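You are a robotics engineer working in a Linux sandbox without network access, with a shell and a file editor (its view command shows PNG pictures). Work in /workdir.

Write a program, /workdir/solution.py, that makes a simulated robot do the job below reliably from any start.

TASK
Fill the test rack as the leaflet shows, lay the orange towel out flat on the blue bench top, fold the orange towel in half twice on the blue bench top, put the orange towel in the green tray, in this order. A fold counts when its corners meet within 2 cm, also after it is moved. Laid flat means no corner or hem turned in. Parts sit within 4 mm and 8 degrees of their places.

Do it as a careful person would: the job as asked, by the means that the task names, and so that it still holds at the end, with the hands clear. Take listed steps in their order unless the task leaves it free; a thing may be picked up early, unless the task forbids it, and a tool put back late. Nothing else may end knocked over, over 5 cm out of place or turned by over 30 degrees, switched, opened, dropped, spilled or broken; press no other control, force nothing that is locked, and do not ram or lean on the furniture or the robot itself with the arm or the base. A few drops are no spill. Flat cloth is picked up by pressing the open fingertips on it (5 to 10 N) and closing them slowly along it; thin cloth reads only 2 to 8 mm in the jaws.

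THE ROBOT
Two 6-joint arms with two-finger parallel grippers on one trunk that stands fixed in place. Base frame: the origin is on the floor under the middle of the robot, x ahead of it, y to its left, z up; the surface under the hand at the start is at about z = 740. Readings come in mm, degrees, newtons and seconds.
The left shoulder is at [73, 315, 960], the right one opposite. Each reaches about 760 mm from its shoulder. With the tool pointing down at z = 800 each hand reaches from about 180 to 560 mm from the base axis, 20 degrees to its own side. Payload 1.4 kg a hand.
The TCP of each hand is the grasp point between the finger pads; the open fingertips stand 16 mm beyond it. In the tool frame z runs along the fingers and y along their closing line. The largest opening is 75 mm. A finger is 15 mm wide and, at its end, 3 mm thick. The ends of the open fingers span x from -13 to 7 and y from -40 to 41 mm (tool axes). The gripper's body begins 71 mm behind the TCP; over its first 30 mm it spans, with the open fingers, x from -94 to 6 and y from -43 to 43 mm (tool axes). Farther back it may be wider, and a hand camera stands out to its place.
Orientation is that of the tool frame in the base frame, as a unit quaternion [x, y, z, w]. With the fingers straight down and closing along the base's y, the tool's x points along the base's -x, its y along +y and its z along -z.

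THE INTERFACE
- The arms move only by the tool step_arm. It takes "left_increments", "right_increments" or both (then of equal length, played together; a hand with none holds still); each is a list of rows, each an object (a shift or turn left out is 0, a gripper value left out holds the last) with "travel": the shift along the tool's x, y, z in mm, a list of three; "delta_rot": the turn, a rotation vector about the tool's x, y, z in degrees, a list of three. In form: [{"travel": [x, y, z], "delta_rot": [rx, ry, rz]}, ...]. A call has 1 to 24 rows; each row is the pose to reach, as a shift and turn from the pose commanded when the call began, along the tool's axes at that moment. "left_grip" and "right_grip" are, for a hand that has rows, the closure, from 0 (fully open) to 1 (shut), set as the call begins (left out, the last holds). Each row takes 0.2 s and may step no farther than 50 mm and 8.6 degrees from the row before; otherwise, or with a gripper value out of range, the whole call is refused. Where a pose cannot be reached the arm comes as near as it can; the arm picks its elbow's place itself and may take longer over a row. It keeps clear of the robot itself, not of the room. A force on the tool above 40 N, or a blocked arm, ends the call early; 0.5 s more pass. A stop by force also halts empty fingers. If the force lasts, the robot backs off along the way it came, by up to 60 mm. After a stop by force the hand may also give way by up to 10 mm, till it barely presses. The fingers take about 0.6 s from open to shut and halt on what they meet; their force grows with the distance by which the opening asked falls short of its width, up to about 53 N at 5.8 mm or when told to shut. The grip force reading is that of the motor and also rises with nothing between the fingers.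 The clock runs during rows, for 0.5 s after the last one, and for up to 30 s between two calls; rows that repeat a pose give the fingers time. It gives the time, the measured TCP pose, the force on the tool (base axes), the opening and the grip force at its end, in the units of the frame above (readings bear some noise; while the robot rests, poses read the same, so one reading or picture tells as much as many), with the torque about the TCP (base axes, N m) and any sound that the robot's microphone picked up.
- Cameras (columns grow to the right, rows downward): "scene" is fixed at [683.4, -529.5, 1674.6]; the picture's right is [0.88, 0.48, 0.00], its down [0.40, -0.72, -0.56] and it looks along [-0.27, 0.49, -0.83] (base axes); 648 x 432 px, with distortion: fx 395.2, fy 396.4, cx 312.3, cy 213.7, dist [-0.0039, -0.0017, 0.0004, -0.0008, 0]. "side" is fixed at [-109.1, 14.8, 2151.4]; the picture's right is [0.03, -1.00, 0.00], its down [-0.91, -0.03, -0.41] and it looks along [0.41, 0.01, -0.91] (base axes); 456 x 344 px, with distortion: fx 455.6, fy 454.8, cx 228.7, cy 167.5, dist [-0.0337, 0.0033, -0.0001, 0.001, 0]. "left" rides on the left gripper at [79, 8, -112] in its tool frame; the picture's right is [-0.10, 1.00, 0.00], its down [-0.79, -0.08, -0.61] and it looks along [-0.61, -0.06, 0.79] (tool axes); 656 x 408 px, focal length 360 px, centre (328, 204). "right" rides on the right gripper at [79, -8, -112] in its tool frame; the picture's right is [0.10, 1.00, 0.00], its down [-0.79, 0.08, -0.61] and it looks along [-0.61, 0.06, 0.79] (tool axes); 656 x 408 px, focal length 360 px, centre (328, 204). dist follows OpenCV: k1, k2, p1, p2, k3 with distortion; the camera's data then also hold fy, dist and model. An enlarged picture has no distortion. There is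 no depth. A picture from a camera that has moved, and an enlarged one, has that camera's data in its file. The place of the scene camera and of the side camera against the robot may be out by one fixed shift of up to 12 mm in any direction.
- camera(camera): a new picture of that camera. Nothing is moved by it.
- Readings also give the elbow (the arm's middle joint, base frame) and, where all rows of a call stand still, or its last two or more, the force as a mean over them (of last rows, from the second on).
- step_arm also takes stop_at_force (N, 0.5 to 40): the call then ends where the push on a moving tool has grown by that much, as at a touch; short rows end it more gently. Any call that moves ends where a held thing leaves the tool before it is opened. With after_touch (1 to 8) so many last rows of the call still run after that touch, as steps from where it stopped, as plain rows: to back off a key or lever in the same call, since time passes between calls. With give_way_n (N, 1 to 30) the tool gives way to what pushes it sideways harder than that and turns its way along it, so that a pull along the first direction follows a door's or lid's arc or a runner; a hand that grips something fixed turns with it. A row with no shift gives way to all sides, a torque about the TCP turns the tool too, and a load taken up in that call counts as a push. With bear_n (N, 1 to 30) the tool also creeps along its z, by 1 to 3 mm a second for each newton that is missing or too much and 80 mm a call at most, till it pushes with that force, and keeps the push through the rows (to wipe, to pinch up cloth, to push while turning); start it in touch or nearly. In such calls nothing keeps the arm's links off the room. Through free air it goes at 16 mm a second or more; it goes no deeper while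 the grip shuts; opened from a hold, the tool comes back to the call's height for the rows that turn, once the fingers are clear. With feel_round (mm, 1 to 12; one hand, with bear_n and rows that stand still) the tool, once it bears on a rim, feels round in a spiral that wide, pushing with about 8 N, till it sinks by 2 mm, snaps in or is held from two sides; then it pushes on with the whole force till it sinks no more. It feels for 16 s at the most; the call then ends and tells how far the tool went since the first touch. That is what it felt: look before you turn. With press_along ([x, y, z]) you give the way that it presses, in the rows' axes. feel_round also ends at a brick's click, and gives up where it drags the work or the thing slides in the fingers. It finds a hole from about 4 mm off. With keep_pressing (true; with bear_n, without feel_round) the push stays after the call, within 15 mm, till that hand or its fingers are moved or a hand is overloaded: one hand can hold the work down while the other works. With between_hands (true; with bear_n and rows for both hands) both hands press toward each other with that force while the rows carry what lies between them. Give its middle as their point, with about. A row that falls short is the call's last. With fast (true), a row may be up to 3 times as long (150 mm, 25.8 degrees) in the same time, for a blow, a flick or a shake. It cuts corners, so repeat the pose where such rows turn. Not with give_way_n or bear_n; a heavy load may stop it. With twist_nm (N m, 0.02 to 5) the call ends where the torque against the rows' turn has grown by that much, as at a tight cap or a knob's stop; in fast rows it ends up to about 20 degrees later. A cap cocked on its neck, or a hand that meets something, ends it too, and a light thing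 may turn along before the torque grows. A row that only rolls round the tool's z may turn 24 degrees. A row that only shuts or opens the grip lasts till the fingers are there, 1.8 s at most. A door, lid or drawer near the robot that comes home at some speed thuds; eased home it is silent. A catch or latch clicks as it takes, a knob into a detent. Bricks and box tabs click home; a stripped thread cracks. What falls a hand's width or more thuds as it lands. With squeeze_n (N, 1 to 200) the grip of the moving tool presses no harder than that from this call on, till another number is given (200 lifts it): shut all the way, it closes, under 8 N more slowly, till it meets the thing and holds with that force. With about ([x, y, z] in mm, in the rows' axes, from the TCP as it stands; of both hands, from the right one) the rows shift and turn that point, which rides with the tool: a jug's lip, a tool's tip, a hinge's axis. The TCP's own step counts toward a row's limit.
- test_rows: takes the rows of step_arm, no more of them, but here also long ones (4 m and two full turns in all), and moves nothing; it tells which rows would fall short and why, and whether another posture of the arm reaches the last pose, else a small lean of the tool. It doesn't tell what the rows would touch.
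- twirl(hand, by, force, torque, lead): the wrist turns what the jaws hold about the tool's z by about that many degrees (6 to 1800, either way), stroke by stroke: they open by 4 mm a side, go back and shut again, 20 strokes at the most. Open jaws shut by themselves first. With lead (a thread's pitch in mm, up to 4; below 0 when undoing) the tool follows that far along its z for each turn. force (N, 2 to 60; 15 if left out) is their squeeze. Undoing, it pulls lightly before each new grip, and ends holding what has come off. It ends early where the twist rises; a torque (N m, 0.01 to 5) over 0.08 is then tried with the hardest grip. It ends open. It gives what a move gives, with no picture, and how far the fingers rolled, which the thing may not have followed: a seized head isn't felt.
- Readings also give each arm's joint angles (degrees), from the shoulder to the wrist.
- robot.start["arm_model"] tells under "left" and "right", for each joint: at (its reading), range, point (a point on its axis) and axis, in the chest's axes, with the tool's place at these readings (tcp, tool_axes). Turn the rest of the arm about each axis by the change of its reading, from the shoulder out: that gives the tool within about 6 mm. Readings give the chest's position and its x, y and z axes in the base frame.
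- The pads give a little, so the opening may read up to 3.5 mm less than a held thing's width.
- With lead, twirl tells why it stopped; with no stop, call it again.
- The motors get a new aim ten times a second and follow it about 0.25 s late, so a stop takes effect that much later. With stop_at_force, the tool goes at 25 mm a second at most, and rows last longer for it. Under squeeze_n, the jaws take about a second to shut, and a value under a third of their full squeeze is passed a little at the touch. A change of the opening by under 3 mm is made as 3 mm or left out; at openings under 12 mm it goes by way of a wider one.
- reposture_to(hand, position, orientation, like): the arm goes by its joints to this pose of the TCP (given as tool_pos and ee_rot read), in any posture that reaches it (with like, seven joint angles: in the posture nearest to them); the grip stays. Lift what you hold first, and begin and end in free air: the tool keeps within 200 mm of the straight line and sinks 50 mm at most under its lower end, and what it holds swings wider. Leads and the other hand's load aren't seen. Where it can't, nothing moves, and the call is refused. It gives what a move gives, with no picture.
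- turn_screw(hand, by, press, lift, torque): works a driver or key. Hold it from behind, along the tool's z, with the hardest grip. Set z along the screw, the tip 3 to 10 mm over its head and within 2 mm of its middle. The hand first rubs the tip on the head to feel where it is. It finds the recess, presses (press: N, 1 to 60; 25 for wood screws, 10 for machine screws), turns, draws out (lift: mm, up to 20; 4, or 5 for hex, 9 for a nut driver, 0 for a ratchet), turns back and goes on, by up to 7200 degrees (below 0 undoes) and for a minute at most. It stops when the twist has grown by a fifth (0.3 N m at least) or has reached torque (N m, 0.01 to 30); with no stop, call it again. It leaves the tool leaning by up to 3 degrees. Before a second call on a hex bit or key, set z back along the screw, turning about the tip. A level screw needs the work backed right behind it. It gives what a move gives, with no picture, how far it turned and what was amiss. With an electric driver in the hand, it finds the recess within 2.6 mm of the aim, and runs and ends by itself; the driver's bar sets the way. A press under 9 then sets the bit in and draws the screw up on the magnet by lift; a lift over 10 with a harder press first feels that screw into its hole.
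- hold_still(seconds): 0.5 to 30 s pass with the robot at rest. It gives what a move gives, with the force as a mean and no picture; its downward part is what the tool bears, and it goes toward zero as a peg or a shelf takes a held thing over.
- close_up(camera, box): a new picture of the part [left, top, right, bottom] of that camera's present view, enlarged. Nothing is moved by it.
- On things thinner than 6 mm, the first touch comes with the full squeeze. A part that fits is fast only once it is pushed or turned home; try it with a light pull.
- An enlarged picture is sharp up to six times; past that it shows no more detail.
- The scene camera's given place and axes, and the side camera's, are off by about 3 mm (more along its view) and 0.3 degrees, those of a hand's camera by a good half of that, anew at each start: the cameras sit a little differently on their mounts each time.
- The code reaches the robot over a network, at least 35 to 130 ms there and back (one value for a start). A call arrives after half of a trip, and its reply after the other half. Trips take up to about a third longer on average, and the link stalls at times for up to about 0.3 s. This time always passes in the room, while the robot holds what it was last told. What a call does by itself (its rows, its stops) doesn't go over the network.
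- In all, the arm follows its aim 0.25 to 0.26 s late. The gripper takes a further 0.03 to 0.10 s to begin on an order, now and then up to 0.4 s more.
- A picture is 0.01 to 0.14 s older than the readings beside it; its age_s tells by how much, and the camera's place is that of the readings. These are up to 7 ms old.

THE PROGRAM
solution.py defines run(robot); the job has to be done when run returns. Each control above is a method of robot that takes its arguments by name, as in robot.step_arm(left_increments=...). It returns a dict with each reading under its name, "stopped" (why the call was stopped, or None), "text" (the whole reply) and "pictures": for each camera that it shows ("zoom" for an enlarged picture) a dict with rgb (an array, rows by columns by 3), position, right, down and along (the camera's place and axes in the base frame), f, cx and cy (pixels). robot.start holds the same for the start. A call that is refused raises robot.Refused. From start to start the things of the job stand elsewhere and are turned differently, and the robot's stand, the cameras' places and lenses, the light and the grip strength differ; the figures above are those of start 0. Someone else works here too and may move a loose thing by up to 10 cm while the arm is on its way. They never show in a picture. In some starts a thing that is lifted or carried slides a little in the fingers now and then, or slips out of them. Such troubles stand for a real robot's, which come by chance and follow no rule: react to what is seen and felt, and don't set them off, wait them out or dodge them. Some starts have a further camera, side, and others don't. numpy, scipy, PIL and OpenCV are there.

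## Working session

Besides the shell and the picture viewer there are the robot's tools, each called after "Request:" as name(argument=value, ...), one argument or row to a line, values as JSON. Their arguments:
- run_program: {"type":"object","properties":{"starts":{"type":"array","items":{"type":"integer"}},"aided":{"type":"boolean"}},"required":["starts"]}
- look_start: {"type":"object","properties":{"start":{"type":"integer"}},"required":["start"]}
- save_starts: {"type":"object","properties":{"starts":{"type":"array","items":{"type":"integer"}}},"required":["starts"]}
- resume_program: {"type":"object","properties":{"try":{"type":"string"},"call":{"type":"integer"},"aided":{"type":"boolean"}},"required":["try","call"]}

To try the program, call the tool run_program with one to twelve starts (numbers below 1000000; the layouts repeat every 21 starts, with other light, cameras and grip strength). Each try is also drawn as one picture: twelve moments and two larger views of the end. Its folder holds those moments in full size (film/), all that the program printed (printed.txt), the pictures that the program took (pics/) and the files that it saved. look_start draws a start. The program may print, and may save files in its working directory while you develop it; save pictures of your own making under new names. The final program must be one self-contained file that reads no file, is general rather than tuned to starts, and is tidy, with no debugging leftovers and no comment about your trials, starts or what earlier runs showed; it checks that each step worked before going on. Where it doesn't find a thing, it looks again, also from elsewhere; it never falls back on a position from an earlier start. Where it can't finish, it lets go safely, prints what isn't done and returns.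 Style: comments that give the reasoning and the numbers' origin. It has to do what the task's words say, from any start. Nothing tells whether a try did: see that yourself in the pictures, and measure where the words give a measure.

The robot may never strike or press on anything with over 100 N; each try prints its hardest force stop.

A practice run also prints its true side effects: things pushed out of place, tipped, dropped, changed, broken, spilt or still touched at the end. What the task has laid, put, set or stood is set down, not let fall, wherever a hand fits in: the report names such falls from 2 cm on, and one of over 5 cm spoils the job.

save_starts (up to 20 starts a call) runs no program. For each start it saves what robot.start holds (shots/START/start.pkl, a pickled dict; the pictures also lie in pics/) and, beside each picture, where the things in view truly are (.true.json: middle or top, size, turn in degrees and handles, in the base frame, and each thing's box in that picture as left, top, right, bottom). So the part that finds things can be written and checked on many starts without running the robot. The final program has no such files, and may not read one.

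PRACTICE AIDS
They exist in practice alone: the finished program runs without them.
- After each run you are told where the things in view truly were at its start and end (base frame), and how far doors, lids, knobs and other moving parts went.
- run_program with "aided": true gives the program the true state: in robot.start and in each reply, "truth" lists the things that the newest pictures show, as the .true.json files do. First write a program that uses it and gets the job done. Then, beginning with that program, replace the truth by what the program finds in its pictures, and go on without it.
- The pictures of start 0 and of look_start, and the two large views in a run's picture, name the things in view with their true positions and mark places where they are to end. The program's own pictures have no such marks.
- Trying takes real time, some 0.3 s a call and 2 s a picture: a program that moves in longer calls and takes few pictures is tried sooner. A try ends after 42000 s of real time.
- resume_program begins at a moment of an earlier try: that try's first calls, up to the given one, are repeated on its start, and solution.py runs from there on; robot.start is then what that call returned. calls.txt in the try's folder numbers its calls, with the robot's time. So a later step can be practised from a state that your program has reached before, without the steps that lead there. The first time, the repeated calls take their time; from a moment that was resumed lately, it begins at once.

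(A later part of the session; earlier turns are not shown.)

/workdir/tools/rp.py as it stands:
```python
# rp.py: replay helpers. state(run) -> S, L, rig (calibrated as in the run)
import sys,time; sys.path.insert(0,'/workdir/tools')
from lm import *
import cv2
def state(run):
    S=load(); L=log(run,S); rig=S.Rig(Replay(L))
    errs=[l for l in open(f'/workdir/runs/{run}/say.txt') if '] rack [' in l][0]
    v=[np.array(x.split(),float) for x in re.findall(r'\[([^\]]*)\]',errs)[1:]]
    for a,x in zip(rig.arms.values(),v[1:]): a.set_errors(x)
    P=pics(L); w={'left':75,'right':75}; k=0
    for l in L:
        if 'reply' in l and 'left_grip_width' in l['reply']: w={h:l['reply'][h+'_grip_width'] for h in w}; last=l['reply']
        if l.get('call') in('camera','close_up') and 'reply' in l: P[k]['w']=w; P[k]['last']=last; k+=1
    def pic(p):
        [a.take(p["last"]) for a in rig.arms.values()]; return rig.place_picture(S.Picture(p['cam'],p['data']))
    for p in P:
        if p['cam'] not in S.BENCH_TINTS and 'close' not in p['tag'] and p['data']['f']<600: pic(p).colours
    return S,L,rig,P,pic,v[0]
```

```bash
cd /workdir && cat exp/dev.py exp/t6.py; cat tools/c11.py; cat tools/dry.py
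```

```text
# ---- dev only
import pickle, time, traceback
np.set_printoptions(precision=1, suppress=True, linewidth=200)
LOG = []
class Logged:
    def __init__(s, robot):
        s.r = robot; s.start = robot.start; s.Refused = robot.Refused; s.t0 = time.time()
        LOG.append(dict(call='start', args={}, reply=dict(robot.start)))
    def __getattr__(s, name):
        def f(**k):
            try: r = getattr(s.r, name)(**k)
            except s.r.Refused as e:
                LOG.append(dict(call=name, args=k, refused=str(e))); raise
            q = dict(r)
            if q.get('pictures'): q['pictures'] = {c: dict(p, rgb=cv2.imencode('.jpg', p['rgb'], [cv2.IMWRITE_JPEG_QUALITY, 96, cv2.IMWRITE_JPEG_SAMPLING_FACTOR, cv2.IMWRITE_JPEG_SAMPLING_FACTOR_444])[1].tobytes()) for c, p in q['pictures'].items()}
            LOG.append(dict(call=name, args=k, reply=q)); return r
        return f
def ncalls(): return sum(1 for l in LOG if 'reply' in l) - 1
def note(tag, **k):
    LOG.append(dict(note=tag, n=ncalls(), **k))
def say(*a):
    t = [l['reply']['time'] for l in LOG if 'reply' in l and 'time' in l['reply']][-1]
    with open('say.txt', 'a') as f: print(f'[{ncalls()} {t:.0f}s]', *a, file=f)
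def truth(name):
    return [t for t in LOG[0]['reply']['truth'] if name in t['name']]
def run(robot):
    try: main(Logged(robot))
    except Exception:
        say(traceback.format_exc()[-900:]); print(traceback.format_exc().splitlines()[-1][:150])
    finally:
        pickle.dump(LOG, open('log.pkl', 'wb'))
DEV = {}
def snap(tag, cam=None):
    rig = DEV.get('rig')
    if rig is None: return
    for cam in ([cam] if cam else list(rig.fixed)[:DEV.get('cams', 1)]):
        c = DEV.get('mid', np.array([450, 150, 800.]))
        rig.look(cam, c + np.array([(x, y, z) for x in (-220, 220) for y in (-280, 280) for z in (-60, 200 if tag == 'hang' else 0)])); note('snap-' + tag)
    t = tw()
    say('snap', tag, np.int32(t['own_corners']).tolist(), t['lies_open'], 'w', [a.width for a in rig.arms.values()], 'wall', int(time.time() - DEV['t0']))
def tw():
    for l in LOG[::-1]:
        for t in (l.get('reply') or {}).get('truth') or []:
            if t['name'] == 'orange towel': return t
def clear(bench):
    rig = bench.rig; h = 'left'
    items = {tuple(t['centre']): t for t in LOG[0]['reply']['truth'] if t['name'].startswith('sample') or 'bottle' in t['name']}
    b = truth('blue bench')[0]['top']; bench.park('right')
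    for c, t in sorted(items.items(), key=lambda a: -a[0][1]):
        c = np.array(c); yaw = heading(c - shoulder(h))
        if 'vial' in t['name']: yaw = yaw + wrap(t['yaw'] - yaw, 90)
        if c[1] > b[1] + 500: continue
        try:
            if c[0] < 300: yaw += 90 if yaw < 0 else -90
            g = leaning(bench, h, (at_height(c, 780), tool_axes(yaw))); up = shifted(g, 100 * UP)
            bench.travel(h, up, 52); carry(bench, {h: g}, step=45); rig.grip([h], 0, 1)
            d = np.array([max(b[0] - 420, 130), max(b[1] + 500, 600), 900.]) if b[0] > 540 else np.array([200, b[1] + 700, 900.])
            carry(bench, {h: up}, step=45); bench.travel(h, (d, tool_axes(70))); rig.grip([h], 50, 1)
        except Trouble as t:
            say('clear', c, t); rig.jump(h, PARKED[h]); rig.grip([h], 50, 1)
def quick(robot):
    bench = Bench(Rig(robot)); DEV.update(rig=bench.rig, t0=time.time())
    bench.get_ready(); say("rack", bench.rack[0], *[arm.errors for arm in bench.rig.arms.values()])
    bench.survey('left', lambda: True); bench.items = []; bench.place_leaflet()
    bench.racked = {hole: Item(kind, (flat(hole, -22), np.eye(3))) for kind, hole in STEPS}
    clear(bench); bench.park('left')
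    return bench

class Saver(pickle.Pickler):
    def persistent_id(s, o): return o.__name__ if isinstance(o, type) and globals().get(o.__name__) is o else None
class Loader(pickle.Unpickler):
    def persistent_load(s, n): return globals()[n]
def keep(tag, **k):
    "checkpoint for resume_program"
    b = DEV['bench']; r = b.rig.robot; b.rig.robot = None
    try:
        with open(f'cp{ncalls() + DEV.get("base", 0)}.pkl', 'wb') as f: Saver(f).dump(dict(bench=b, tints=BENCH_TINTS, tag=tag, **k))
        say('CHECKPOINT', tag)
    except Exception as e: say('no checkpoint', e)
    b.rig.robot = r
def restore(robot, path):
    c = Loader(open(path, 'rb')).load(); b = c['bench']; b.rig.robot = robot; BENCH_TINTS.update(c['tints'])
    DEV.update(rig=b.rig, t0=time.time(), bench=b, cp=c); return b

import os, random
R = random.Random(os.urandom(4)); DEV.update(limit=7000, smooth=(22, 0, 0), shift=5)
def corners(): return np.array(tw()['own_corners'])
def stack():
    "corners bottom to top, from their mean; distances"
    c = corners(); c = c[np.argsort(c[:, 2])]; d = norm(c[:, None, :2] - c[:, :2]); o = corners()[:, :2]
    return 'stack', np.int32(c - [*c[:, :2].mean(0), 740]).tolist(), 'cyc', np.int32(norm(o - np.roll(o, -1, 0))), 'max', round(d.max())
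def pairs():
    c = corners(); out = []
    for a, b in ((0, 3), (1, 2)):
        lo, hi = sorted((c[a], c[b]), key=lambda p: p[2]); out.append(np.int32(hi - lo).tolist())
    return 'top-bottom', out
def report(bench, o, tag):
    r, sides = o.rectangle(); note('look-' + tag); snap(tag); c = corners()
    say('RECT', tag, r[0][:2], round(heading(r[1][:, 0])), sides, 'area', round(o.share, 3), 'open', tw()['lies_open'], *(('true', np.int32(norm(c - np.roll(c, -1, 0)))) if tag == 'flat' else pairs() if tag == 'fold1' else stack()))
def peek(bench, hand, point, yaws, tag):
    for yaw in yaws:
        for lean in (0, 10, 20, 28):
            pose = shifted(touching(flat(point), tool_axes(yaw, lean)), 0); pose = shifted(pose, -70 * pose[1][:, 2] + 20 * UP)
            if bench.rig.arms[hand].reaches(pose, 2) and bench.room(hand, pose) > 10:
                bench.travel(hand, pose, 75); bench.rig.look(hand); note('peek-' + tag); bench.park(hand); return
def report_step(bench, o, done, place):
    tag = ['flat', 'fold1', 'fold2', 'tray'][done]
    if done: report(bench, o, tag)
    keep(tag, o=o, place=place, lying=DEV.get('lying'))
    if done == 2: peek(bench, 'left', box_corners(*o.rectangle())[0], [-45, -20], tag)
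def late(): return time.time() - DEV['t0'] > DEV['limit']
TIME_LIMIT = 1e9
job = main
def main(robot):
    bench = job(robot)
    while not late() and len(bench.racked) == len(STEPS):
        try: do_towel(bench, [])
        except Exception as t: say('TROUBLE', t if isinstance(t, Trouble) else traceback.format_exc()[-600:]); put_down(bench, work_place(bench))
from rp import *
# kinematic dry run of exp/t5 with synthetic outlines: c11.py LAYOUTS
from fake import Fake
import traceback,os,u
os.makedirs('/tmp/fake',exist_ok=True)
for s in map(int,sys.argv[1:]):
    os.chdir('/workdir'); S,L,rig,P,pic,r=state(f'009_start{s}'); b=S.Bench(rig); b.rack=(r,S.rot_z(0))
    n=int(re.findall(r'\[(\d+) \d+s\] items',open(f'runs/009_start{s}/say.txt').read())[0]); os.chdir('/tmp/fake')
    for p in P:
        if p['n']<=n and p['data']['f']<600: b.note_furniture(pic(p))
    b.place_leaflet(); tray=(S.flat(r+[185,-20,0]),np.eye(3)); b.tray=(tray,S.TRAY_HALF,10); S.see_tray=lambda b:tray; S.truth=lambda n:0
    place=S.work_place(b); print('==',s,place,tray[0],'leaflet',b.leaflet[0][0])
    b.racked={hole:S.Item(kind,(S.flat(hole,-22),np.eye(3))) for kind,hole in S.STEPS}
    S.note=lambda *a,**k:None
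    o0=S.Outline(b).add(pic([p for p in P if p['cam']=='scene'][0]))
    f=Fake(s,S); rig.robot=f; S.ncalls=lambda:0; S.tw=lambda:dict(own_corners=np.zeros((4,3)),lies_open=0)
    S.keep=lambda *a,**k:None
    for h in S.SIDE: rig.jump(h,S.PARKED[h])
    S.holds_cloth=lambda a:True; cur=[o0.border]; real=S.Outline.add
    class Pic:
        def project(s,p): return np.stack(np.meshgrid(np.arange(p.shape[1]),np.arange(p.shape[0])),-1).astype(float)
        def sees(s,p): return np.ones(p.shape[:2],bool)
    def add(self,_,in_the_open=False):
        m=cv2.fillPoly(np.zeros(S.PLAN.shape[:2],np.float32),[np.int32((np.array(cur[0])[:,:2]-S.PLAN[0,0])[:,::-1]/2)],1); p=Pic(); p.colours=dict(orange=m,bench=1-m,green=0*m); p.smooth=np.ones(m.shape+(3,),np.float32); return real(self,p)
    S.Outline.add=add; rig.look=lambda *a:Pic()
    def show(tag): print('  ',tag,[(np.int32(S.fingertips_of(a.goal)).tolist(),round(np.degrees(np.arccos(min(1,-a.goal[1][2,2]))))) for a in rig.arms.values()],round(S.arms_apart({h:a.goal for h,a in rig.arms.items()})),[round(b.room(h,a.goal,0)) for h,a in rig.arms.items()],round(f.t))
    def rect(c,a,d,yaw=0): return c[:2]+(np.array([(-1,-1),(1,-1),(1,1),(-1,1)])*[a/2,d/2])@S.rot_z(yaw)[:2,:2].T
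    stage=[0]; mode=['']; opens=[0]; done=[0]
    def say(*a):
        w=a[0].split()[0]
        if w in('FOLD1','FOLD2','MOVE','OPEN','REFINE'): mode[0]=w; mode[1:]=a[1:]; stage[0]=0; opens[0]+=w=='OPEN'
        if w in('FOLD1','FOLD2','MOVE','OPEN','REFINE','TROUBLE','tips'): print(*a)
        if w=='TROUBLE':
            if 'beyond the left' in str(a[1]): done[0]+=1
            else: raise SystemExit
    S.say=say
    def snap(tag):
        if tag in('hang','laid','took'): show(tag)
        l,rr=[S.fingertips_of(a.goal)[:2] for a in rig.arms.values()]
        if tag=='laid':
            stage[0]+=1
            if mode[0]=='OPEN' and done[0]: done[0]+=1; cur[0]=rect(place,200,300)
            elif mode[0]=='OPEN' and stage[0]==1: cur[0]=l+np.array([(0,20),(70,-330),(0,-440),(-70,-330)])
            elif mode[0]=='OPEN' and stage[0]==2: cur[0]=l+np.array([(0,20),(0,-450),(-210,-290),(0,-10)])
            elif mode[0]=='OPEN': cur[0]=rect(place,240,385)
            elif mode[0]=='REFINE': cur[0]=rect(place,275,395)
            elif mode[0]=='FOLD1': cur[0]=rect(np.array([l[0]-55,place[1]]),140,395)
            elif mode[0]=='FOLD2': cur[0]=rect(l+S.rot_z(-35)[:2,:2]@[68-mode[1],85],140,200,-35)
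            elif mode[0]=='MOVE': cur[0]=rect(rr+[0,85],140,200); done[0]+=1
    S.snap=snap; S.DEV.update(bench=b,t0=time.time(),limit=1e9); S.late=lambda:done[0]>=2
    try: S.towel(b)
    except (Exception,SystemExit): print(traceback.format_exc()[-700:])
    print(f.t)
# dry.py LAYOUT: kinematic dry run of a resumed experiment
import sys,os; sys.path.insert(0,'/workdir/tools')
from fake import *
import pickle,traceback
S=load(); os.makedirs('/tmp/fake',exist_ok=True); f=Fake(int(sys.argv[1])%21,S); os.chdir('/tmp/fake')
if os.path.exists('say.txt'): os.remove('say.txt')
real=S.restore; T=[None]
def restore(robot,path):
    b=real(robot,path); f.p={h:a.aim for h,a in b.rig.arms.items()}; n=int(path.split('cp')[1][:-4])
    for l in open(os.path.dirname(path)+'/say.txt'):
        if ' snap ' in l: T[0]=eval(l[l.find('[['):l.find(']]')+2]) if int(l[1:].split()[0])+BASE<=n or T[0] is None else T[0]
    return b
BASE=int(sys.argv[2]) if len(sys.argv)>2 else 0
S.restore=restore; S.tw=lambda:dict(own_corners=T[0],lies_open=0); S.holds_cloth=lambda a:True; S.keep=lambda *a,**k:0
S.run(f); print(''.join(l[:150].rstrip()+'\n' for l in open('say.txt') if 'press' not in l or 'File' in l)[-2500:], f.t)
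```

```bash
cd /workdir && cat src/00_head.py src/20_motion.py
```

```text
"""Fill the test rack, spread the towel, fold it twice and put it in the tray.

Lengths are in mm, angles in degrees, forces in N.  A pose is (position,
rotation matrix) in the base frame.
"""
import contextlib
import copy
import functools
import itertools

import cv2
import numpy as np
from scipy import ndimage
from scipy.optimize import least_squares
from scipy.spatial.transform import Rotation

BENCH_Z = 740.0                     # height of the bench top, from the brief
SIDE = {"left": 1, "right": -1}
OTHER = {"left": "right", "right": "left"}
UP = np.array([0.0, 0.0, 1.0])
DOWN = np.diag([-1.0, 1.0, -1.0])   # fingers down, camera on the robot's side


class Trouble(Exception):
    """A step did not work; the text says what was seen or felt."""


# ---------------------------------------------------------------- geometry

def rot_x(angle):
    c, s = np.cos(np.radians(angle)), np.sin(np.radians(angle))
    return np.array([[1, 0, 0], [0, c, -s], [0, s, c]])


def rot_y(angle):
    c, s = np.cos(np.radians(angle)), np.sin(np.radians(angle))
    return np.array([[c, 0, s], [0, 1, 0], [-s, 0, c]])


def rot_z(angle):
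    c, s = np.cos(np.radians(angle)), np.sin(np.radians(angle))
    return np.array([[c, -s, 0], [s, c, 0], [0, 0, 1]])


def turn(vector):
    """The matrix of a rotation vector."""
    return cv2.Rodrigues(np.radians(np.asarray(vector, float)))[0]


def turn_of(matrix):
    """The rotation vector of a matrix."""
    return Rotation.from_matrix(matrix).as_rotvec(degrees=True)


def norm(vectors):
    return np.linalg.norm(vectors, axis=-1)


def unit(vectors):
    vectors = np.asarray(vectors, float)
    return vectors / np.maximum(norm(vectors), 1e-9)[..., None]


def heading(vector):
    return np.degrees(np.arctan2(vector[1], vector[0]))


def wrap(angle, period=360.0):
    return (angle + period / 2) % period - period / 2


def at_height(point, z):
    return np.array([point[0], point[1], z], float)


def flat(points, z=BENCH_Z):
    """Points of a level plane from their x and y."""
    points = np.asarray(points, float)[..., :2]
    return np.concatenate([points, np.full(points.shape[:-1] + (1,), z)], -1)


def placed(pose, points):
    """Points given in the frame of a pose, in the base frame."""
    return pose[0] + np.asarray(points, float) @ pose[1].T


def compose(outer, inner):
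    return placed(outer, inner[0]), outer[1] @ inner[1]


def inverse(pose):
    return -pose[1].T @ pose[0], pose[1].T


def nudged(pose, change):
    """A pose shifted by change[:3] and turned about its origin by change[3:]."""
    return pose[0] + change[:3], turn(change[3:]) @ pose[1]


def shifted(pose, shift):
    return pose[0] + shift, pose[1]


def blend(first, second, part):
    return (first[0] + part * (second[0] - first[0]),
            turn(part * turn_of(second[1] @ first[1].T)) @ first[1])


def tool_axes(yaw, lean=0.0):
    """Tool axes with a level closing line; the camera looks towards `yaw`,
    and the fingers lean that way by `lean`."""
    return rot_z(yaw) @ rot_y(-lean) @ DOWN


# -------------------------------------------------------------- kinematics
# Link lengths and joint ranges are those of robot.start["arm_model"].  The six
# angles are counted alike for both arms: swing, shoulder, elbow, wrist pitch,
# wrist side tilt, roll.

UPPER_ARM = 264.0
FOREARM = np.array([245.0, 0.0, 60.0])
WRIST = 74.0
HAND = np.array([44.0, 0.0, 166.3])     # wrist centre to TCP, tool axes
# The ranges, less a margin for the joints' offsets and lag; the elbow also
# keeps off its stretched position at 14 degrees, where it is hard to control.
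JOINT_LOW = np.array([-130, -70, 34, -83, -75, -112.0])
JOINT_HIGH = np.array([130, 112, 168, 83, 75, 112.0])


def shoulder(hand):
    return np.array([60.0, 300.0 * SIDE[hand], 960.0])


def chain(hand, q):
    """Shoulder, elbow, wrist pitch axis and wrist centre, and the tool's axes."""
    axes = rot_z(q[0])
    points = [shoulder(hand) + 20 * axes[:, 0]]
    for angle, link in ((q[1], UPPER_ARM * UP), (q[2] - 90, FOREARM), (q[3] - 90, -WRIST * UP)):
        axes = axes @ rot_y(angle)
        points.append(points[-1] + axes @ link)
    return points, axes @ rot_x(q[4]) @ rot_z(q[5]) @ DOWN


def forward(hand, q):
    points, axes = chain(hand, q)
    return points[-1] + axes @ HAND, axes


def joints_for(hand, pose):
    """Joint angles for a pose, elbow up; a pose too far away gives a
    stretched elbow, which within_range refuses."""
    wrist = pose[0] - pose[1] @ HAND - shoulder(hand)
    swing = heading(wrist)
    m = rot_z(-swing) @ pose[1] @ DOWN
    pitch = np.degrees(np.arctan2(m[0, 2], m[2, 2]))
    tilt = np.degrees(np.arcsin(np.clip(-m[1, 2], -1, 1)))
    roll = np.degrees(np.arctan2(m[1, 0], m[1, 1]))
    out, _, up = [norm(wrist[:2]) - 20, 0, wrist[2]] + WRIST * rot_y(pitch)[:, 2]
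    fore = norm(FOREARM)
    cosine = (out ** 2 + up ** 2 - UPPER_ARM ** 2 - fore ** 2) / (2 * UPPER_ARM * fore)
    bend = np.arccos(np.clip(cosine, -1, 1))
    lift = np.degrees(np.arctan2(out, up)
                      - np.arctan2(fore * np.sin(bend), UPPER_ARM + fore * np.cos(bend)))
    elbow = np.degrees(bend + np.arctan2(FOREARM[2], FOREARM[0]))
    return np.array([swing, lift, elbow, pitch + 180 - lift - elbow, tilt, roll])


def within_range(q, margin=0.0):
    return bool(np.all(q > JOINT_LOW + margin) and np.all(q < JOINT_HIGH - margin))


# ------------------------------------------------------------------ motion

MAX_OPENING = 75.0
ROW_TRAVEL, ROW_TURN = 48.0, 8.3    # just inside the limits of a row
# Friction keeps each joint behind its command by about this much (command
# minus reading); the figures are brought up to date after each free move.
FRICTION_LAG = np.array([0.4, 1.1, 0.7, 0.55, 0.6, 0.7])
# The expected size of an arm's errors: an offset for each joint (the brief's
# 2 to 6 degrees lie in the wrist), the shift and the turn of its camera on the
# mount, and the shift of the TCP in a middle posture ("some millimetres").
ARM_ERRORS = np.array([0.5, 0.7, 0.7, 3, 2.5, 3] + [1.5, 1.2, 2.5] + [0.2] * 3 + [4] * 3)
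MIDDLE_POSTURE = np.array([0, 20, 100, 60, 0, 0.0])


def line(start, end, step=40.0):
    """Poses along a straight line, at most `step` apart."""
    count = int(max(norm(end[0] - start[0]) / step,
                    norm(turn_of(end[1] @ start[1].T)) / (step / 6), 1) + 0.999)
    return [blend(start, end, (k + 1) / count) for k in range(count)]


def swing(hand, start, end):
    """Poses between two others by way of the joints, which keeps them within
    reach; the height changes evenly."""
    first, last = joints_for(hand, start), joints_for(hand, end)
    count = int(max(norm(end[0] - start[0]) / 40, abs(last - first).max() / 7, 1) + 0.999)
    poses = []
    for part in np.arange(1, count + 1) / count:
        point, axes = forward(hand, first + part * (last - first))
        poses.append((at_height(point, start[0][2] + part * (end[0][2] - start[0][2])), axes))
    return poses


def eased(path):
    """The path with its last step slowed.  A sudden stop throws the soft
    joints on by a few millimetres, and friction holds them there."""
    return path[:-1] + [blend(path[-2], path[-1], part) for part in (0.5, 0.8, 0.95, 1, 1)]


class Arm:
    """What an arm was told, what it reads, and how far its readings are out.

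    `aim` is the pose last commanded, in the robot's own terms.  `goal` and
    `pose` are where the hand should be and is, in the room.
    """

    def __init__(self, hand, start):
        self.hand = hand
        self.set_errors(np.zeros(len(ARM_ERRORS)))
        self.lag = np.array([-FRICTION_LAG, 0 * FRICTION_LAG, FRICTION_LAG])
        self.way = np.zeros(6, int)     # how each joint last turned: -1, 0 or 1
        self.held = None                # an item, with its pose in the tool frame
        self.astray = False             # whether the robot has changed the aim by itself
        self.take(start)
        self.target = self.read
        self.aim = forward(hand, self.read)
        self.view = Picture(hand, start["pictures"][hand])      # stands for any whole picture
        self.mount = compose(inverse(self.aim), self.view.read_pose)
        hide_hand(self.view, self)

    def take(self, reply):
        axes = Rotation.from_quat(reply[f"{self.hand}_ee_rot"]).as_matrix()
        self.read = joints_for(self.hand, (np.array(reply[f"{self.hand}_tool_pos"]), axes))
        self.width = reply[f"{self.hand}_grip_width"]
        self.force = np.array(reply[f"{self.hand}_ft_force"])

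    def set_errors(self, errors):
        self.errors = errors
        self.shift = (errors[12:] + forward(self.hand, MIDDLE_POSTURE)[0]
                      - forward(self.hand, MIDDLE_POSTURE + errors[:6])[0])

    def true_pose(self, read):
        return shifted(forward(self.hand, read + self.errors[:6]), self.shift)

    def reading_for(self, pose):
        return joints_for(self.hand, shifted(pose, -self.shift)) - self.errors[:6]

    def reading_at(self, picture):
        return joints_for(self.hand, compose(picture.read_pose, inverse(self.mount)))

    @property
    def true_mount(self):
        return nudged(self.mount, self.errors[6:12])

    @property
    def pose(self):
        return self.true_pose(self.read)

    @property
    def goal(self):
        return self.true_pose(self.target)

    def reaches(self, pose, margin=0.0):
        return within_range(self.reading_for(pose), margin)

    def lead(self, target):
        """The aim that brings the joints to `target`: each is led by its lag."""
        moving = abs(target - self.target) > 0.03
        self.way = np.where(moving, np.sign(target - self.target), self.way).astype(int)
        self.target = target
        return forward(self.hand, target + self.lag[self.way + 1, range(6)])

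    def rebase(self):
        """Count the next move from where the joints are, not where they should be."""
        self.target, self.way = self.read, 0 * self.way

    def learn_lag(self, before):
        """A joint that has just turned freely shows its lag in that direction."""
        lag = joints_for(self.hand, self.aim) - self.read
        for joint in np.nonzero((self.read - before) * self.way > 0.25)[0]:
            if abs(lag[joint]) < 2 * FRICTION_LAG[joint] + 0.3:
                known = self.lag[self.way[joint] + 1]
                known[joint] += 0.35 * (lag[joint] - known[joint])


class Rig:
    """The robot's controls in terms of true poses."""

    def __init__(self, robot):
        self.robot = robot
        self.arms = {hand: Arm(hand, robot.start) for hand in SIDE}
        self.fixed = {name: Picture(name, data) for name, data in robot.start["pictures"].items()
                      if name not in SIDE}
        self.fixed_errors = {name: np.zeros(6) for name in self.fixed}
        self.reply = robot.start

    def order(self, control, **arguments):
        try:
            self.reply = control(**arguments)
        except self.robot.Refused as refusal:
            raise Trouble(f"a move was refused: {refusal}") from refusal
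        for arm in self.arms.values():
            arm.take(self.reply)

    def jump(self, hand, pose):
        """Go to a pose by the joints.  This also makes the aim known again
        after a call that has changed it by itself."""
        arm = self.arms[hand]
        arm.rebase()
        aim = arm.lead(arm.reading_for(pose))
        q, side = joints_for(hand, aim).tolist(), SIDE[hand]
        self.order(self.robot.reposture_to, hand=hand, position=aim[0].tolist(),
                   orientation=Rotation.from_matrix(aim[1]).as_quat().tolist(),
                   like=[-side * q[0], q[1], 0, q[2], q[3], 90 + side * q[4], side * q[5]])
        arm.aim, arm.astray = aim, False

    def play(self, paths, free=True, **options):
        """Take the hands along their lists of poses, all in the same time.
        `free` says that they touch nothing on the way."""
        count = max(len(path) for path in paths.values())
        arms = [self.arms[hand] for hand in paths]
        rows = [[arm.aim for arm in arms]]
        for k in range(count):
            aims = [arm.lead(arm.reading_for(path[min(k, len(path) - 1)]))
                    for arm, path in zip(arms, paths.values())]
            pairs = list(zip(rows[-1], aims))
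            parts = int(max(max(norm(b[0] - a[0]) / ROW_TRAVEL,
                                norm(turn_of(b[1] @ a[1].T)) / ROW_TURN) for a, b in pairs)) + 1
            rows += [[blend(a, b, (n + 1) / parts) for a, b in pairs] for n in range(parts)]
        before = [arm.read for arm in arms]
        for first in range(1, len(rows), 24):
            self.send(arms, rows[first:first + 24], options)
        if free:
            for arm, read in zip(arms, before):
                arm.learn_lag(read)

    def send(self, arms, rows, options):
        increments = {}
        for arm, aims in zip(arms, zip(*rows)):
            steps = [compose(inverse(arm.aim), aim) for aim in aims]
            increments[f"{arm.hand}_increments"] = [
                {"travel": shift.tolist(), "delta_rot": turn_of(axes).tolist()} for shift, axes in steps]
            arm.aim = aims[-1]
        self.order(self.robot.step_arm, **increments, **options)
        if self.reply["stopped"] or "out of reach" in self.reply["text"]:
            for arm in arms:
                arm.astray = True
            # A row that falls only a little short does no harm.
            if self.reply["stopped"] or any(abs(joints_for(arm.hand, arm.aim) - arm.read).max() > 8 for arm in arms):
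                for arm in arms:
                    arm.target, arm.aim = arm.read, forward(arm.hand, arm.read)
                raise Trouble(f"a move ended early: {self.reply['stopped'] or 'out of reach'}")

    def move(self, hand, *poses, step=40.0, **options):
        """Go through the poses along straight lines."""
        path = [self.arms[hand].goal]
        for pose in poses:
            path += line(path[-1], pose, step)
        self.play({hand: eased(path)[1:]}, **options)

    def grip(self, hands, opening, rows=1, **options):
        grips = {f"{hand}_grip": 1 - opening / MAX_OPENING for hand in hands}
        self.play({hand: [self.arms[hand].goal] * rows for hand in hands}, False, **grips, **options)

    def place_picture(self, picture):
        if picture.camera in SIDE:
            arm = self.arms[picture.camera]
            picture.pose = compose(arm.true_pose(arm.reading_at(picture)), arm.true_mount)
            if not picture.hidden.any():
                hide_hand(picture, arm)
        else:
            picture.pose = nudged(picture.read_pose, self.fixed_errors[picture.camera])
        return picture

    def look(self, camera, points=None):
        """A new picture with its camera's true pose, enlarged to the given
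        points if they fill only a part of it."""
        if points is not None:
            if camera in SIDE:
                arm = self.arms[camera]
                whole, arm.view.pose = arm.view, compose(arm.pose, arm.true_mount)
            else:
                whole = self.place_picture(self.fixed[camera])
            pixels = whole.project(points)
            size = np.maximum(np.ptp(pixels, axis=0), whole.size / 6)
            size = whole.size * min((size / whole.size).max(), 1)
            corner = np.clip((pixels.min(0) + pixels.max(0) - size) / 2, 0, whole.size - size)
            if size[0] < 0.9 * whole.size[0]:
                reply = self.robot.close_up(camera=camera, box=[int(v) for v in (*corner, *(corner + size))])
                return self.place_picture(Picture(camera, reply["pictures"]["zoom"]))
        return self.place_picture(Picture(camera, self.robot.camera(camera=camera)["pictures"][camera]))


# --------------------------------------------------------------- clearance

# The robot's own parts, as far as test_rows keeps the hands off them.
CHEST = np.array([[-75, -445, 815], [160, 445, 860]])   # the plate that carries the arms
SHOULDER_RADIUS, SHOULDER_TOP = 70.0, 1040.0


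def finger_points(opening, side):
    """Points all over a finger, in the tool frame.  It is a wedge that grows
    from the tip, as given in the brief, to the gripper's body."""
    return np.array([(x, side * (opening / 2 + thick * (3 + 26 * part)), 16 - 87 * part)
                     for part in np.linspace(0, 1, 9)
                     for x in np.linspace(-13 - 81 * part, 7, 3 + int(8 * part))
                     for thick in (0, 1)])


@functools.cache
def hand_points(opening):
    """Points all over a hand: the fingers, the body, the camera on its stalk."""
    body = [(x, y, z) for x in (-94, -60, -25, 6) for y in (-43, 0, 43) for z in (-71, -120, -170)]
    camera = [(x, y, z) for x in (35, 62, 96) for y in (-24, 24) for z in (-95, -130)]
    return np.concatenate([finger_points(opening, -1), finger_points(opening, 1), body, camera])


def hide_hand(picture, arm):
    """Mark where a hand's camera sees its own fingers and their rail."""
    rail = [(x, y, z) for x in (-94, 10) for y in (-62, 62) for z in (-58, -110)]
    for points in (finger_points(arm.width, -1), finger_points(arm.width, 1), rail):
        picture.hide(points, 0.9, arm.true_mount)


def box_distance(points, box):
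    return norm(np.maximum(np.maximum(box[0] - points, points - box[1]), 0))


def column_distance(points, radius, top, square=False):
    """Distance to an upright column whose axis passes through the origin."""
    beside = np.maximum(abs(points[:, :2]) - radius, 0) if square else points[:, :2]
    beside = np.maximum(norm(beside) - (0 if square else radius), 0)
    return np.hypot(beside, np.maximum(points[:, 2] - top, 0))


def body_distance(hand, points):
    return np.minimum(box_distance(points, CHEST), column_distance(
        points - flat(shoulder(hand), 0), SHOULDER_RADIUS, SHOULDER_TOP))


def arm_balls(hand, pose):
    """Middles and radii of balls that cover an arm and its hand."""
    joints = np.array(chain(hand, joints_for(hand, pose))[0])
    links = np.concatenate([np.linspace(a, b, count) for a, b, count in zip(joints, joints[1:], (4, 6, 3))])
    hand = np.array([(0, 0, 0, 20), (-20, 0, -40, 42), (-25, 0, -95, 55), (-62, 0, -95, 55), (79, 0, -112, 28)])
    return np.concatenate([links, placed(pose, hand[:, :3])]), np.append(np.full(len(links), 48), hand[:, 3])


def arms_apart(poses):
    """The gap between the arms when the hands have these poses."""
    (left, left_radii), (right, right_radii) = (arm_balls(hand, poses[hand]) for hand in SIDE)
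    return (norm(left[:, None] - right) - left_radii[:, None] - right_radii).min()
```

```bash
cd /workdir && cat src/50_bench.py; cat tools/fake.py
```

```text
# ---------------------------------------------------------------- the bench

CELL = 5.0
CELLS = grid((100, 1100), (-750, 950), CELL)    # the map covers more than the arms reach
PARKED = {hand: (np.array([230.0, 560 * side, 1000]), tool_axes(55 * side)) for hand, side in SIDE.items()}
RACK_BOX = np.array([[*-RACK_HALF, BENCH_Z - RACK_TOP], [*RACK_HALF, 0]])
RACK_CORNERS = flat(RACK_HALF * [(-1, -1), (-1, 1), (1, 1), (1, -1)], 0)
TRAY_HALF, TRAY_TOP = np.array([100.0, 125.0]), BENCH_Z + 30    # measured in pictures
LEAFLET_HEIGHT, LEAFLET_SLOPE = 275.0, 0.2   # it stands like a tent, its front leaning back


def cell_of(points):
    index = np.rint((np.asarray(points)[..., :2] - CELLS[0, 0]) / CELL).astype(int)
    return tuple(np.moveaxis(np.clip(index, 0, np.array(CELLS.shape[:2]) - 1), -1, 0))


def largest_patch(mask):
    labels, count = ndimage.label(mask)
    return labels == np.bincount(labels.ravel(), minlength=2)[1:].argmax() + 1


def on_map(picture, colour, z=BENCH_Z):
    """The cells at which a picture shows this colour, at the height z."""
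    points = flat(CELLS, z)
    return (sample(picture.colours[colour], picture.project(points)) > 0.5) & picture.sees(points)


@functools.cache
def viewpoints(hand):
    """Poses above the bench from which a hand may look at it."""
    poses = [(at_height(shoulder(hand) + radius * rot_z(swing_angle)[:, 0], z), tool_axes(swing_angle + roll, lean))
             for swing_angle in SIDE[hand] * np.arange(-70, 51, 12) for radius in (230, 300, 370, 440, 510)
             for z in (900, 960, 1020, 1090) for roll in range(-90, 91, 30) for lean in (0, 15, 30, 45)]
    poses = [pose for pose in poses if within_range(joints_for(hand, pose), 6) and joints_for(hand, pose)[1] > -25]
    return np.array([pose[0] for pose in poses]), np.array([pose[1] for pose in poses])


class Bench:
    """What is known of the things on the bench, and moves that keep off them."""

    def __init__(self, rig):
        self.rig = rig
        self.rack = None
        self.items = []         # standing loose
        self.racked = {}        # by their holes, with their poses in the rack's frame
        self.tray = None        # the pose of its middle, half its sides, the thickness of its wall
        # The pose of the middle of the leaflet's front foot, and half its width.
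        # Until the far part of the bench has been seen, all of it counts as taken.
        self.leaflet = (np.array([570, 0, BENCH_Z]), np.eye(3)), 900
        self.blue, self.green, self.towel = np.zeros((3,) + CELLS.shape[:2], bool)

    # -- looking

    @property
    def top(self):
        """The cells of the bench top: the hull of the blue that has been seen."""
        cells = np.argwhere(largest_patch(ndimage.binary_opening(self.blue, iterations=3)))
        top = np.zeros(self.blue.shape, np.uint8)
        return cv2.fillConvexPoly(top, cv2.convexHull(np.int32(cells[:, ::-1])), 1) > 0

    def note_furniture(self, picture):
        """Add a picture to the maps of the bench, the tray and the towel."""
        self.blue |= on_map(picture, "bench")
        self.green |= on_map(picture, "green", BENCH_Z + 3) & on_map(picture, "green", TRAY_TOP - 3)
        self.towel = (self.towel | on_map(picture, "orange")) & ~on_map(picture, "bench")
        if self.green.sum() * CELL ** 2 > 10000:
            cells = CELLS[largest_patch(self.green)]
            self.tray = (flat(cells.min(0) + cells.max(0), 2 * BENCH_Z) / 2, np.eye(3)), np.ptp(cells, axis=0) / 2 + CELL, np.inf

    def tray_distance(self, points):
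        pose, half, wall = self.tray
        beside = abs(placed(inverse(pose), points)[..., :2]) - half
        beside = np.maximum(norm(np.maximum(beside, 0)), -beside.max(-1) - wall)
        return np.hypot(beside, np.maximum(points[..., 2] - TRAY_TOP, 0))

    def place_leaflet(self):
        """The leaflet stands on the largest part of the top that no picture shows bare."""
        covered = self.top & ~ndimage.binary_opening(self.blue) & ~ndimage.binary_dilation(self.towel | self.green)
        covered = largest_patch(ndimage.binary_opening(covered & (CELLS[..., 0] > 450), iterations=5))
        if covered.any():
            front = CELLS[covered.argmax(0), range(covered.shape[1])][covered.any(0)]
            axes = rot_z(-np.degrees(np.arctan(np.median(np.divide(*(front[10:] - front[:-10]).T)))))
            local = flat(CELLS[covered]) @ axes
            foot = local[local[:, 0] < local[:, 0].min() + 100]
            low, high = foot.min(0) - CELL, foot.max(0) + CELL
            self.leaflet = (axes @ [low[0], (low[1] + high[1]) / 2, BENCH_Z], axes), (high[1] - low[1]) / 2 + 10

    def leaflet_distance(self, points):
        local = placed(inverse(self.leaflet[0]), points)
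        local[..., 0] -= LEAFLET_SLOPE * np.maximum(local[..., 2], 0)
        return box_distance(local, np.array([[0, -self.leaflet[1], -99], [999, self.leaflet[1], LEAFLET_HEIGHT]]))

    def note_items(self, picture):
        """Bring the list of loose items up to date; returns those in this picture."""
        near = (norm(flat(CELLS) - picture.pose[0]) < 2.0 * (picture.pose[0][2] - BENCH_Z)) & picture.sees(flat(CELLS, 775))
        near &= ndimage.binary_dilation(self.top, iterations=2)
        if not near.any():
            return []
        found = find_items(picture, grid(*zip(CELLS[near].min(0), CELLS[near].max(0) + CELL), 2.5))
        found = [item for item in found if near[cell_of(item.place)]
                 and box_distance(placed(inverse(self.rack), item.place), RACK_BOX) > 5]

        def stale(old):
            axis = old.place + np.outer([0.5, 0.9], old.kind.height * UP)
            gone = (sample(picture.colours["bench"], picture.project([axis])) > 0.5) & picture.sees(axis[None])
            return gone.all() or any(norm(new.place - old.place) < 18 or old.kind is new.kind is not VIAL
                                     for new in found)

        self.items = [old for old in self.items if not stale(old)] + found
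        return found

    def views(self, hand, points, farthest, flattest):
        """For each of the hand's viewpoints, which of the points it shows from
        no farther than `farthest` and no flatter than the angle `flattest`."""
        arm, (places, axes) = self.rig.arms[hand], viewpoints(hand)
        rays = points - (places + axes @ arm.true_mount[0])[:, None]
        pixels = arm.view.project(rays @ (axes @ arm.true_mount[1]), (np.zeros(3), np.eye(3)))
        return (arm.view.shows(pixels, 15) & (sample(arm.view.hidden, pixels) == 0) & (norm(rays) < farthest)
                & (-unit(rays)[..., 2] > np.sin(np.radians(flattest))))

    def go_to_view(self, hand, scores):
        """Go to the best of the hand's viewpoints that is clear; returns its number."""
        places, axes = viewpoints(hand)
        for best in np.argsort(-scores)[:min(400, (scores > 0).sum())]:
            pose = places[best], axes[best]
            if self.rig.arms[hand].reaches(pose, 2) and self.room(hand, pose) > 35:
                self.travel(hand, pose, MAX_OPENING)
                return best
        return None

    def scan(self, hand, points, farthest, flattest, count):
        """Pictures from up to `count` viewpoints that between them show the points."""
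        seen, wanted = self.views(hand, points, farthest, flattest), np.ones(len(points))
        for _ in range(count):
            distance = norm(viewpoints(hand)[0] - self.rig.arms[hand].goal[0])
            best = self.go_to_view(hand, seen @ wanted - 1.5 - distance / 100)
            if best is None:
                return
            yield self.rig.look(hand)
            wanted[seen[best]] *= 0.15      # a thing at the picture's border may have been missed

    def survey(self, hand, done):
        """Look over the part of the bench within the hand's reach, view by
        view, until done() or all has been seen."""
        within = (norm(CELLS - shoulder(hand)[:2]) < 640) & (CELLS[..., 1] * SIDE[hand] > -60)
        points = flat(CELLS[::6, ::6][(self.top & within)[::6, ::6]], BENCH_Z + 30)
        for picture in self.scan(hand, points, 560, 42, 8):
            note("survey")  # DEV
            self.note_furniture(picture)
            self.note_items(picture)
            if done():
                return

    def find(self, kind):
        """The items of a kind, nearest the rack first; they are searched for if none is known."""
        def known():
            return [item for item in self.items if item.kind is kind]

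        for hand in ("left", "right", "left"):
            if not known():
                self.park(OTHER[hand])
                self.survey(hand, known)
        if not known():
            raise Trouble(f"no {kind.name} is to be seen")
        return sorted(known(), key=lambda item: norm(item.place - self.rack[0]))

    def see_rack(self, picture, rack=None):
        """The rack's pose as a hand's picture shows it, or None if it is not
        about where it is expected."""
        rack, view, held = rack or self.rack, picture.copy(), self.rig.arms[picture.camera].held
        frames = [(rack, item) for item in self.racked.values()]
        for frame, item in frames + ([] if held is None else [(self.rig.arms[picture.camera].pose, held)]):
            for part in item.kind.parts:
                view.hide(placed(compose(frame, item.pose), part), 0.5)
        rack, good = fit_rack(view, rack, (6, 3, 1.2), (6, 6, 2, 0.4, 0.4, 1))
        seen = view.sees(placed(rack, [RACK_POINTS])).sum()
        say("  rack", good.sum(), seen, rack[0] - self.rack[0])  # DEV
        return rack if good.sum() > max(25, 0.45 * seen) else None

    def shows_home(self, picture, rack, hole):
        """Whether the picture shows the top of a racked item where it belongs,
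        by its outline and its colour; over an empty hole each is half right at most."""
        kind, pose = self.racked[hole].kind, compose(rack, self.racked[hole].pose)
        pose, quality = fit_item(picture, kind.top, pose, [1.5, 1.5, 0.5, 0, 0, 0], (3, 2, 1))
        colour, (marks, _) = next(iter(kind.marks.items()))
        marks = placed((pose[0], rot_z(heading(picture.pose[0] - pose[0]))), [m for m in marks if m[2] > 30])
        marked = sample(picture.colours[colour], picture.project([marks])).mean()
        say("racked", kind.name, round(quality, 2), round(marked, 2))  # DEV
        return quality + 0.5 * marked > 0.88

    def review_rack(self):
        """Look at the rack from above, since it may have been moved, and strike
        off the items that two pictures do not show home in it."""
        self.park("left")
        around = placed(self.rack, np.concatenate([RACK_CORNERS * size for size in ([1, 1, 1], [3.5, 1, 1], [1, 2.1, 1])]))
        shown = self.views("right", around, 600, 45).sum(1).astype(float)
        doubted, looks = list(self.racked), 0
        for _ in range(5):
            best = self.go_to_view("right", shown)
            if best is None:
                break
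            shown[norm(viewpoints("right")[0] - viewpoints("right")[0][best]) < 80] = 0
            picture = self.rig.look("right")
            note("review")  # DEV
            guess = self.rack
            for reach, turn_reach, step in ((130, 40, 4), (15, 6, 2)):
                _, guess = match_rack(picture, *(guess[0][:2, None] + [-reach, reach]),
                                      heading(guess[1][:, 0]) + np.linspace(-turn_reach, turn_reach, 11), step)
            rack = self.see_rack(picture, guess)
            if rack is not None:
                self.rack = flat(rack[0], RACK_TOP), rot_z(heading(rack[1][:, 0]))
                self.note_furniture(picture)
                self.note_items(picture)
                doubted, looks = [hole for hole in doubted if not self.shows_home(picture, rack, hole)], looks + 1
                if not doubted or looks == 2:
                    self.racked = {hole: item for hole, item in self.racked.items() if hole not in doubted}
                    return
        raise Trouble("the rack is not to be seen")

    # -- moving

    def distance(self, points, skip=None):
        """How near the points come to the things on the bench."""
        near = [self.leaflet_distance(points)]
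        if self.tray is not None:
            near.append(self.tray_distance(points))
        if self.rack is not None:
            in_rack = placed(inverse(self.rack), points)
            near += [box_distance(in_rack, RACK_BOX) + 15] + [item.distance(in_rack) for item in self.racked.values()]
        near += [item.distance(points) for item in self.items
                 if item is not skip and norm(item.place[:2] - points[0, :2]) < 250]
        return np.min(near)

    def room(self, hand, pose, opening=MAX_OPENING, skip=None):
        """The hand's distance from all that it must not touch.  The robot
        keeps it off its own body by the readings, so these count too."""
        points = hand_points(opening)
        as_read = placed(forward(hand, self.rig.arms[hand].reading_for(pose)), points)
        points = placed(pose, points)
        return min(self.distance(points, skip), points[:, 2].min() - BENCH_Z + 10,
                   body_distance(hand, np.concatenate([points, as_read])).min() - 8,
                   arms_apart({hand: pose, OTHER[hand]: self.rig.arms[OTHER[hand]].goal}) - 10)

    def travel(self, hand, goal, opening=None):
        """Go up, across and down to the goal, as low as keeps the hand and its
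        item well clear of things; what slips out then has not far to fall."""
        arm = self.rig.arms[hand]
        start, width = arm.goal, round(max(arm.width, opening or 0))
        heap = BENCH_Z + 80 * ndimage.binary_dilation(self.towel & self.top, iterations=3) if self.blue.any() else None

        load = [] if arm.held is None else [placed(arm.held.pose, arm.held.kind.parts[0])]

        def room(pose):
            points = placed(pose, np.concatenate(load + [hand_points(width)]))
            above = np.inf if heap is None else (points[:, 2] - heap[cell_of(points)]).min() + 8
            return min(self.room(hand, pose, width), self.distance(points), above)

        best = -np.inf, None
        for floor in np.arange(min(start[0][2], goal[0][2]), 1031, 15):
            ends = [(at_height(point, max(point[2], floor)), axes) for point, axes in (start, goal)]
            across = [ends[0]] + swing(hand, *ends)
            dense = [blend(a, b, part) for a, b in zip(across, across[1:]) for part in (0.33, 0.67, 1)]
            least = min(map(room, dense)) if all(arm.reaches(pose, -4) for pose in across) else -1
            if least > best[0] + 1:
                best = least, across
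            if least > 20:
                break
        path = [start]
        for pose in best[1] + [goal]:
            if norm(pose[0] - path[-1][0]) + norm(turn_of(pose[1] @ path[-1][1].T)) > 0.01:
                path += line(path[-1], pose, 48)
        grip = {} if opening is None else {f"{hand}_grip": 1 - opening / MAX_OPENING}
        self.rig.play({hand: eased(path)[1:] if len(path) > 1 else path}, not arm.astray, **grip)
        if arm.astray:
            self.rig.jump(hand, goal)

    def park(self, hand):
        if norm(self.rig.arms[hand].goal[0] - PARKED[hand][0]) > 40:
            self.travel(hand, PARKED[hand])

    # -- getting ready

    def find_rack(self):
        """Look for the rack with the fixed cameras, then with the hands."""
        def pictures():
            yield from map(self.rig.look, self.rig.fixed)
            for hand in ("right", "left"):
                self.park(OTHER[hand])
                points = grid((200, 560), (-20, 520), 30).reshape(-1, 2) * [1, SIDE[hand]]
                yield from self.scan(hand, flat(points, RACK_TOP), 600, 35, 6)

        for picture in pictures():
            _, rack = match_rack(picture, (180, 700), (-650, 650), range(0, 360, 12), 5)
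            closer = self.rig.look(picture.camera, placed(rack, RACK_CORNERS * 2))
            for turned in (0, 180):     # from afar its two ends look much alike
                guess = rack[0], rot_z(turned) @ rack[1]
                score, guess = match_rack(closer, *(rack[0][:2, None] + [-30, 30]),
                                          heading(guess[1][:, 0]) + np.arange(-9, 10, 3), 2.5)
                if score > 0.6:
                    return guess
        raise Trouble("the rack is nowhere to be seen")

    def get_ready(self):
        """Find the rack, calibrate on it and map the bench."""
        rig = self.rig
        for hand in SIDE:
            rig.jump(hand, PARKED[hand])
        self.rack = self.find_rack()
        sightings, fingertips, pictures = [], [], []

        def keep(picture):
            pictures.append(picture)
            if picture.camera in SIDE:
                tips = find_fingertips(picture, picture.project(FINGERTIPS, rig.arms[picture.camera].mount))
                fingertips.extend([] if tips is None else [(picture, tips)])

        def sight(camera):
            whole = rig.look(camera)
            keep(whole)
            small = whole.pixel_size(self.rack[0]) > 1.2
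            sighting = sight_rack(rig.look(camera, placed(self.rack, RACK_CORNERS * [3, 1.8, 0])) if small else whole,
                                  self.rack)
            note("rack", ok=sighting is not None)  # DEV
            if sighting is not None:
                sightings.append(sighting)
                self.rack = calibrate(rig, self.rack, sightings, fingertips)
            return sighting is not None

        for hand in SIDE:
            keep(Picture(hand, rig.robot.start["pictures"][hand]))
        for camera in rig.fixed:
            sight(camera)
        for hand in ("right", "left"):
            self.park(OTHER[hand])
            shown = self.views(hand, placed(self.rack, RACK_CORNERS * 1.1), 680, 27).all(1)
            postures = np.array([joints_for(hand, pose) for pose in zip(*viewpoints(hand))])
            # Postures far apart tell the joints' offsets from each other.
            novelty, count = 1000 - norm(viewpoints(hand)[0] - self.rack[0]), 0
            for _ in range(8):
                best = self.go_to_view(hand, shown * novelty)
                count += best is not None and sight(hand)
                if best is None or count == 4:
                    break
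                novelty = np.minimum(novelty, norm((postures - postures[best]) * [1, 1, 1, 1, 1, 0.6]))
            if count < 2:
                raise Trouble(f"the {hand} hand's camera does not make out the rack")
            if not any(picture.camera == hand for picture, _ in fingertips):
                # They stand out against the bare bench beside the rack.
                self.travel(hand, (flat(self.rack[0] + [0, 160, 0], BENCH_Z + 150), tool_axes(-30 * SIDE[hand])))
                keep(rig.look(hand))
                self.rack = calibrate(rig, self.rack, sightings, fingertips)
        for picture in pictures[len(SIDE):] + pictures[:len(SIDE)]:
            self.note_furniture(rig.place_picture(picture))


# smoke test: fake.py START  (kinematic robot, stale pictures)
import sys,os,importlib.util,numpy as np
sys.path.insert(0,'/workdir/tools')
import u
from scipy.spatial.transform import Rotation as Ro
def load(path='/workdir/solution.py'):
    spec=importlib.util.spec_from_file_location('sol',path); S=importlib.util.module_from_spec(spec); spec.loader.exec_module(S); return S
class Fake:
    class Refused(Exception): pass
    def __init__(s,i,S):
        s.S=S; s.start=u.start(i); s.start['truth']=u.truth(i); s.t=0; s.n=0
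        s.p={h:(np.array(s.start[h+'_tool_pos']),Ro.from_quat(s.start[h+'_ee_rot']).as_matrix()) for h in ('left','right')}
        s.m={h:S.compose(S.inverse(s.p[h]),S.Picture(h,s.start['pictures'][h]).read_pose) for h in s.p}; s.w={h:75. for h in s.p}
    def rep(s):
        r=dict(time=s.t,stopped=None,text='',pictures={})
        for h,(p,R) in s.p.items(): r.update({h+'_tool_pos':p.tolist(),h+'_ee_rot':Ro.from_matrix(R).as_quat().tolist(),h+'_grip_width':s.w[h],h+'_ft_force':[0,0,0],h+'_gripper_force':0})
        return r
    def reposture_to(s,hand,position,orientation,like=None):
        s.p[hand]=(np.array(position),Ro.from_quat(orientation).as_matrix()); s.t+=1.5; return s.rep()
    def step_arm(s,**k):
        for h in s.p:
            rows=k.get(h+'_increments')
            if not rows: continue
            assert 1<=len(rows)<=24; p0,R0=s.p[h]; a,b=np.zeros(3),np.eye(3)
            for r in rows:
                t,R=np.array(r['travel']),Ro.from_rotvec(r['delta_rot'],degrees=True).as_matrix()
                assert np.linalg.norm(t-a)<=50 and np.degrees(Ro.from_matrix(R@b.T).magnitude())<=8.6; a,b=t,R
            s.p[h]=(p0+R0@a,R0@b); n=len(rows)
            if h+'_grip' in k: assert 0<=k[h+'_grip']<=1; s.w[h]=75*(1-k[h+'_grip'])
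        s.t+=.2*n+.6; return s.rep()
    def pic(s,c):
        d=dict(s.start['pictures'][c])
        if c in s.p:
            p,R=s.S.compose(s.p[c],s.m[c]); d.update(position=p,right=R[:,0],down=R[:,1],along=R[:,2])
        return d
    def camera(s,camera): return dict(pictures={camera:s.pic(camera)},text='')
    def close_up(s,camera,box): return dict(pictures={'zoom':s.pic(camera)},text='')
    def hold_still(s,seconds): s.t+=seconds; return s.rep()
if __name__=='__main__':
    S=load(); os.makedirs('/tmp/fake',exist_ok=True); os.chdir('/tmp/fake')
    if os.path.exists('say.txt'): os.remove('say.txt')
    f=Fake(int(sys.argv[1]),S); S.run(f); print('time',f.t,'calls',S.ncalls())
```

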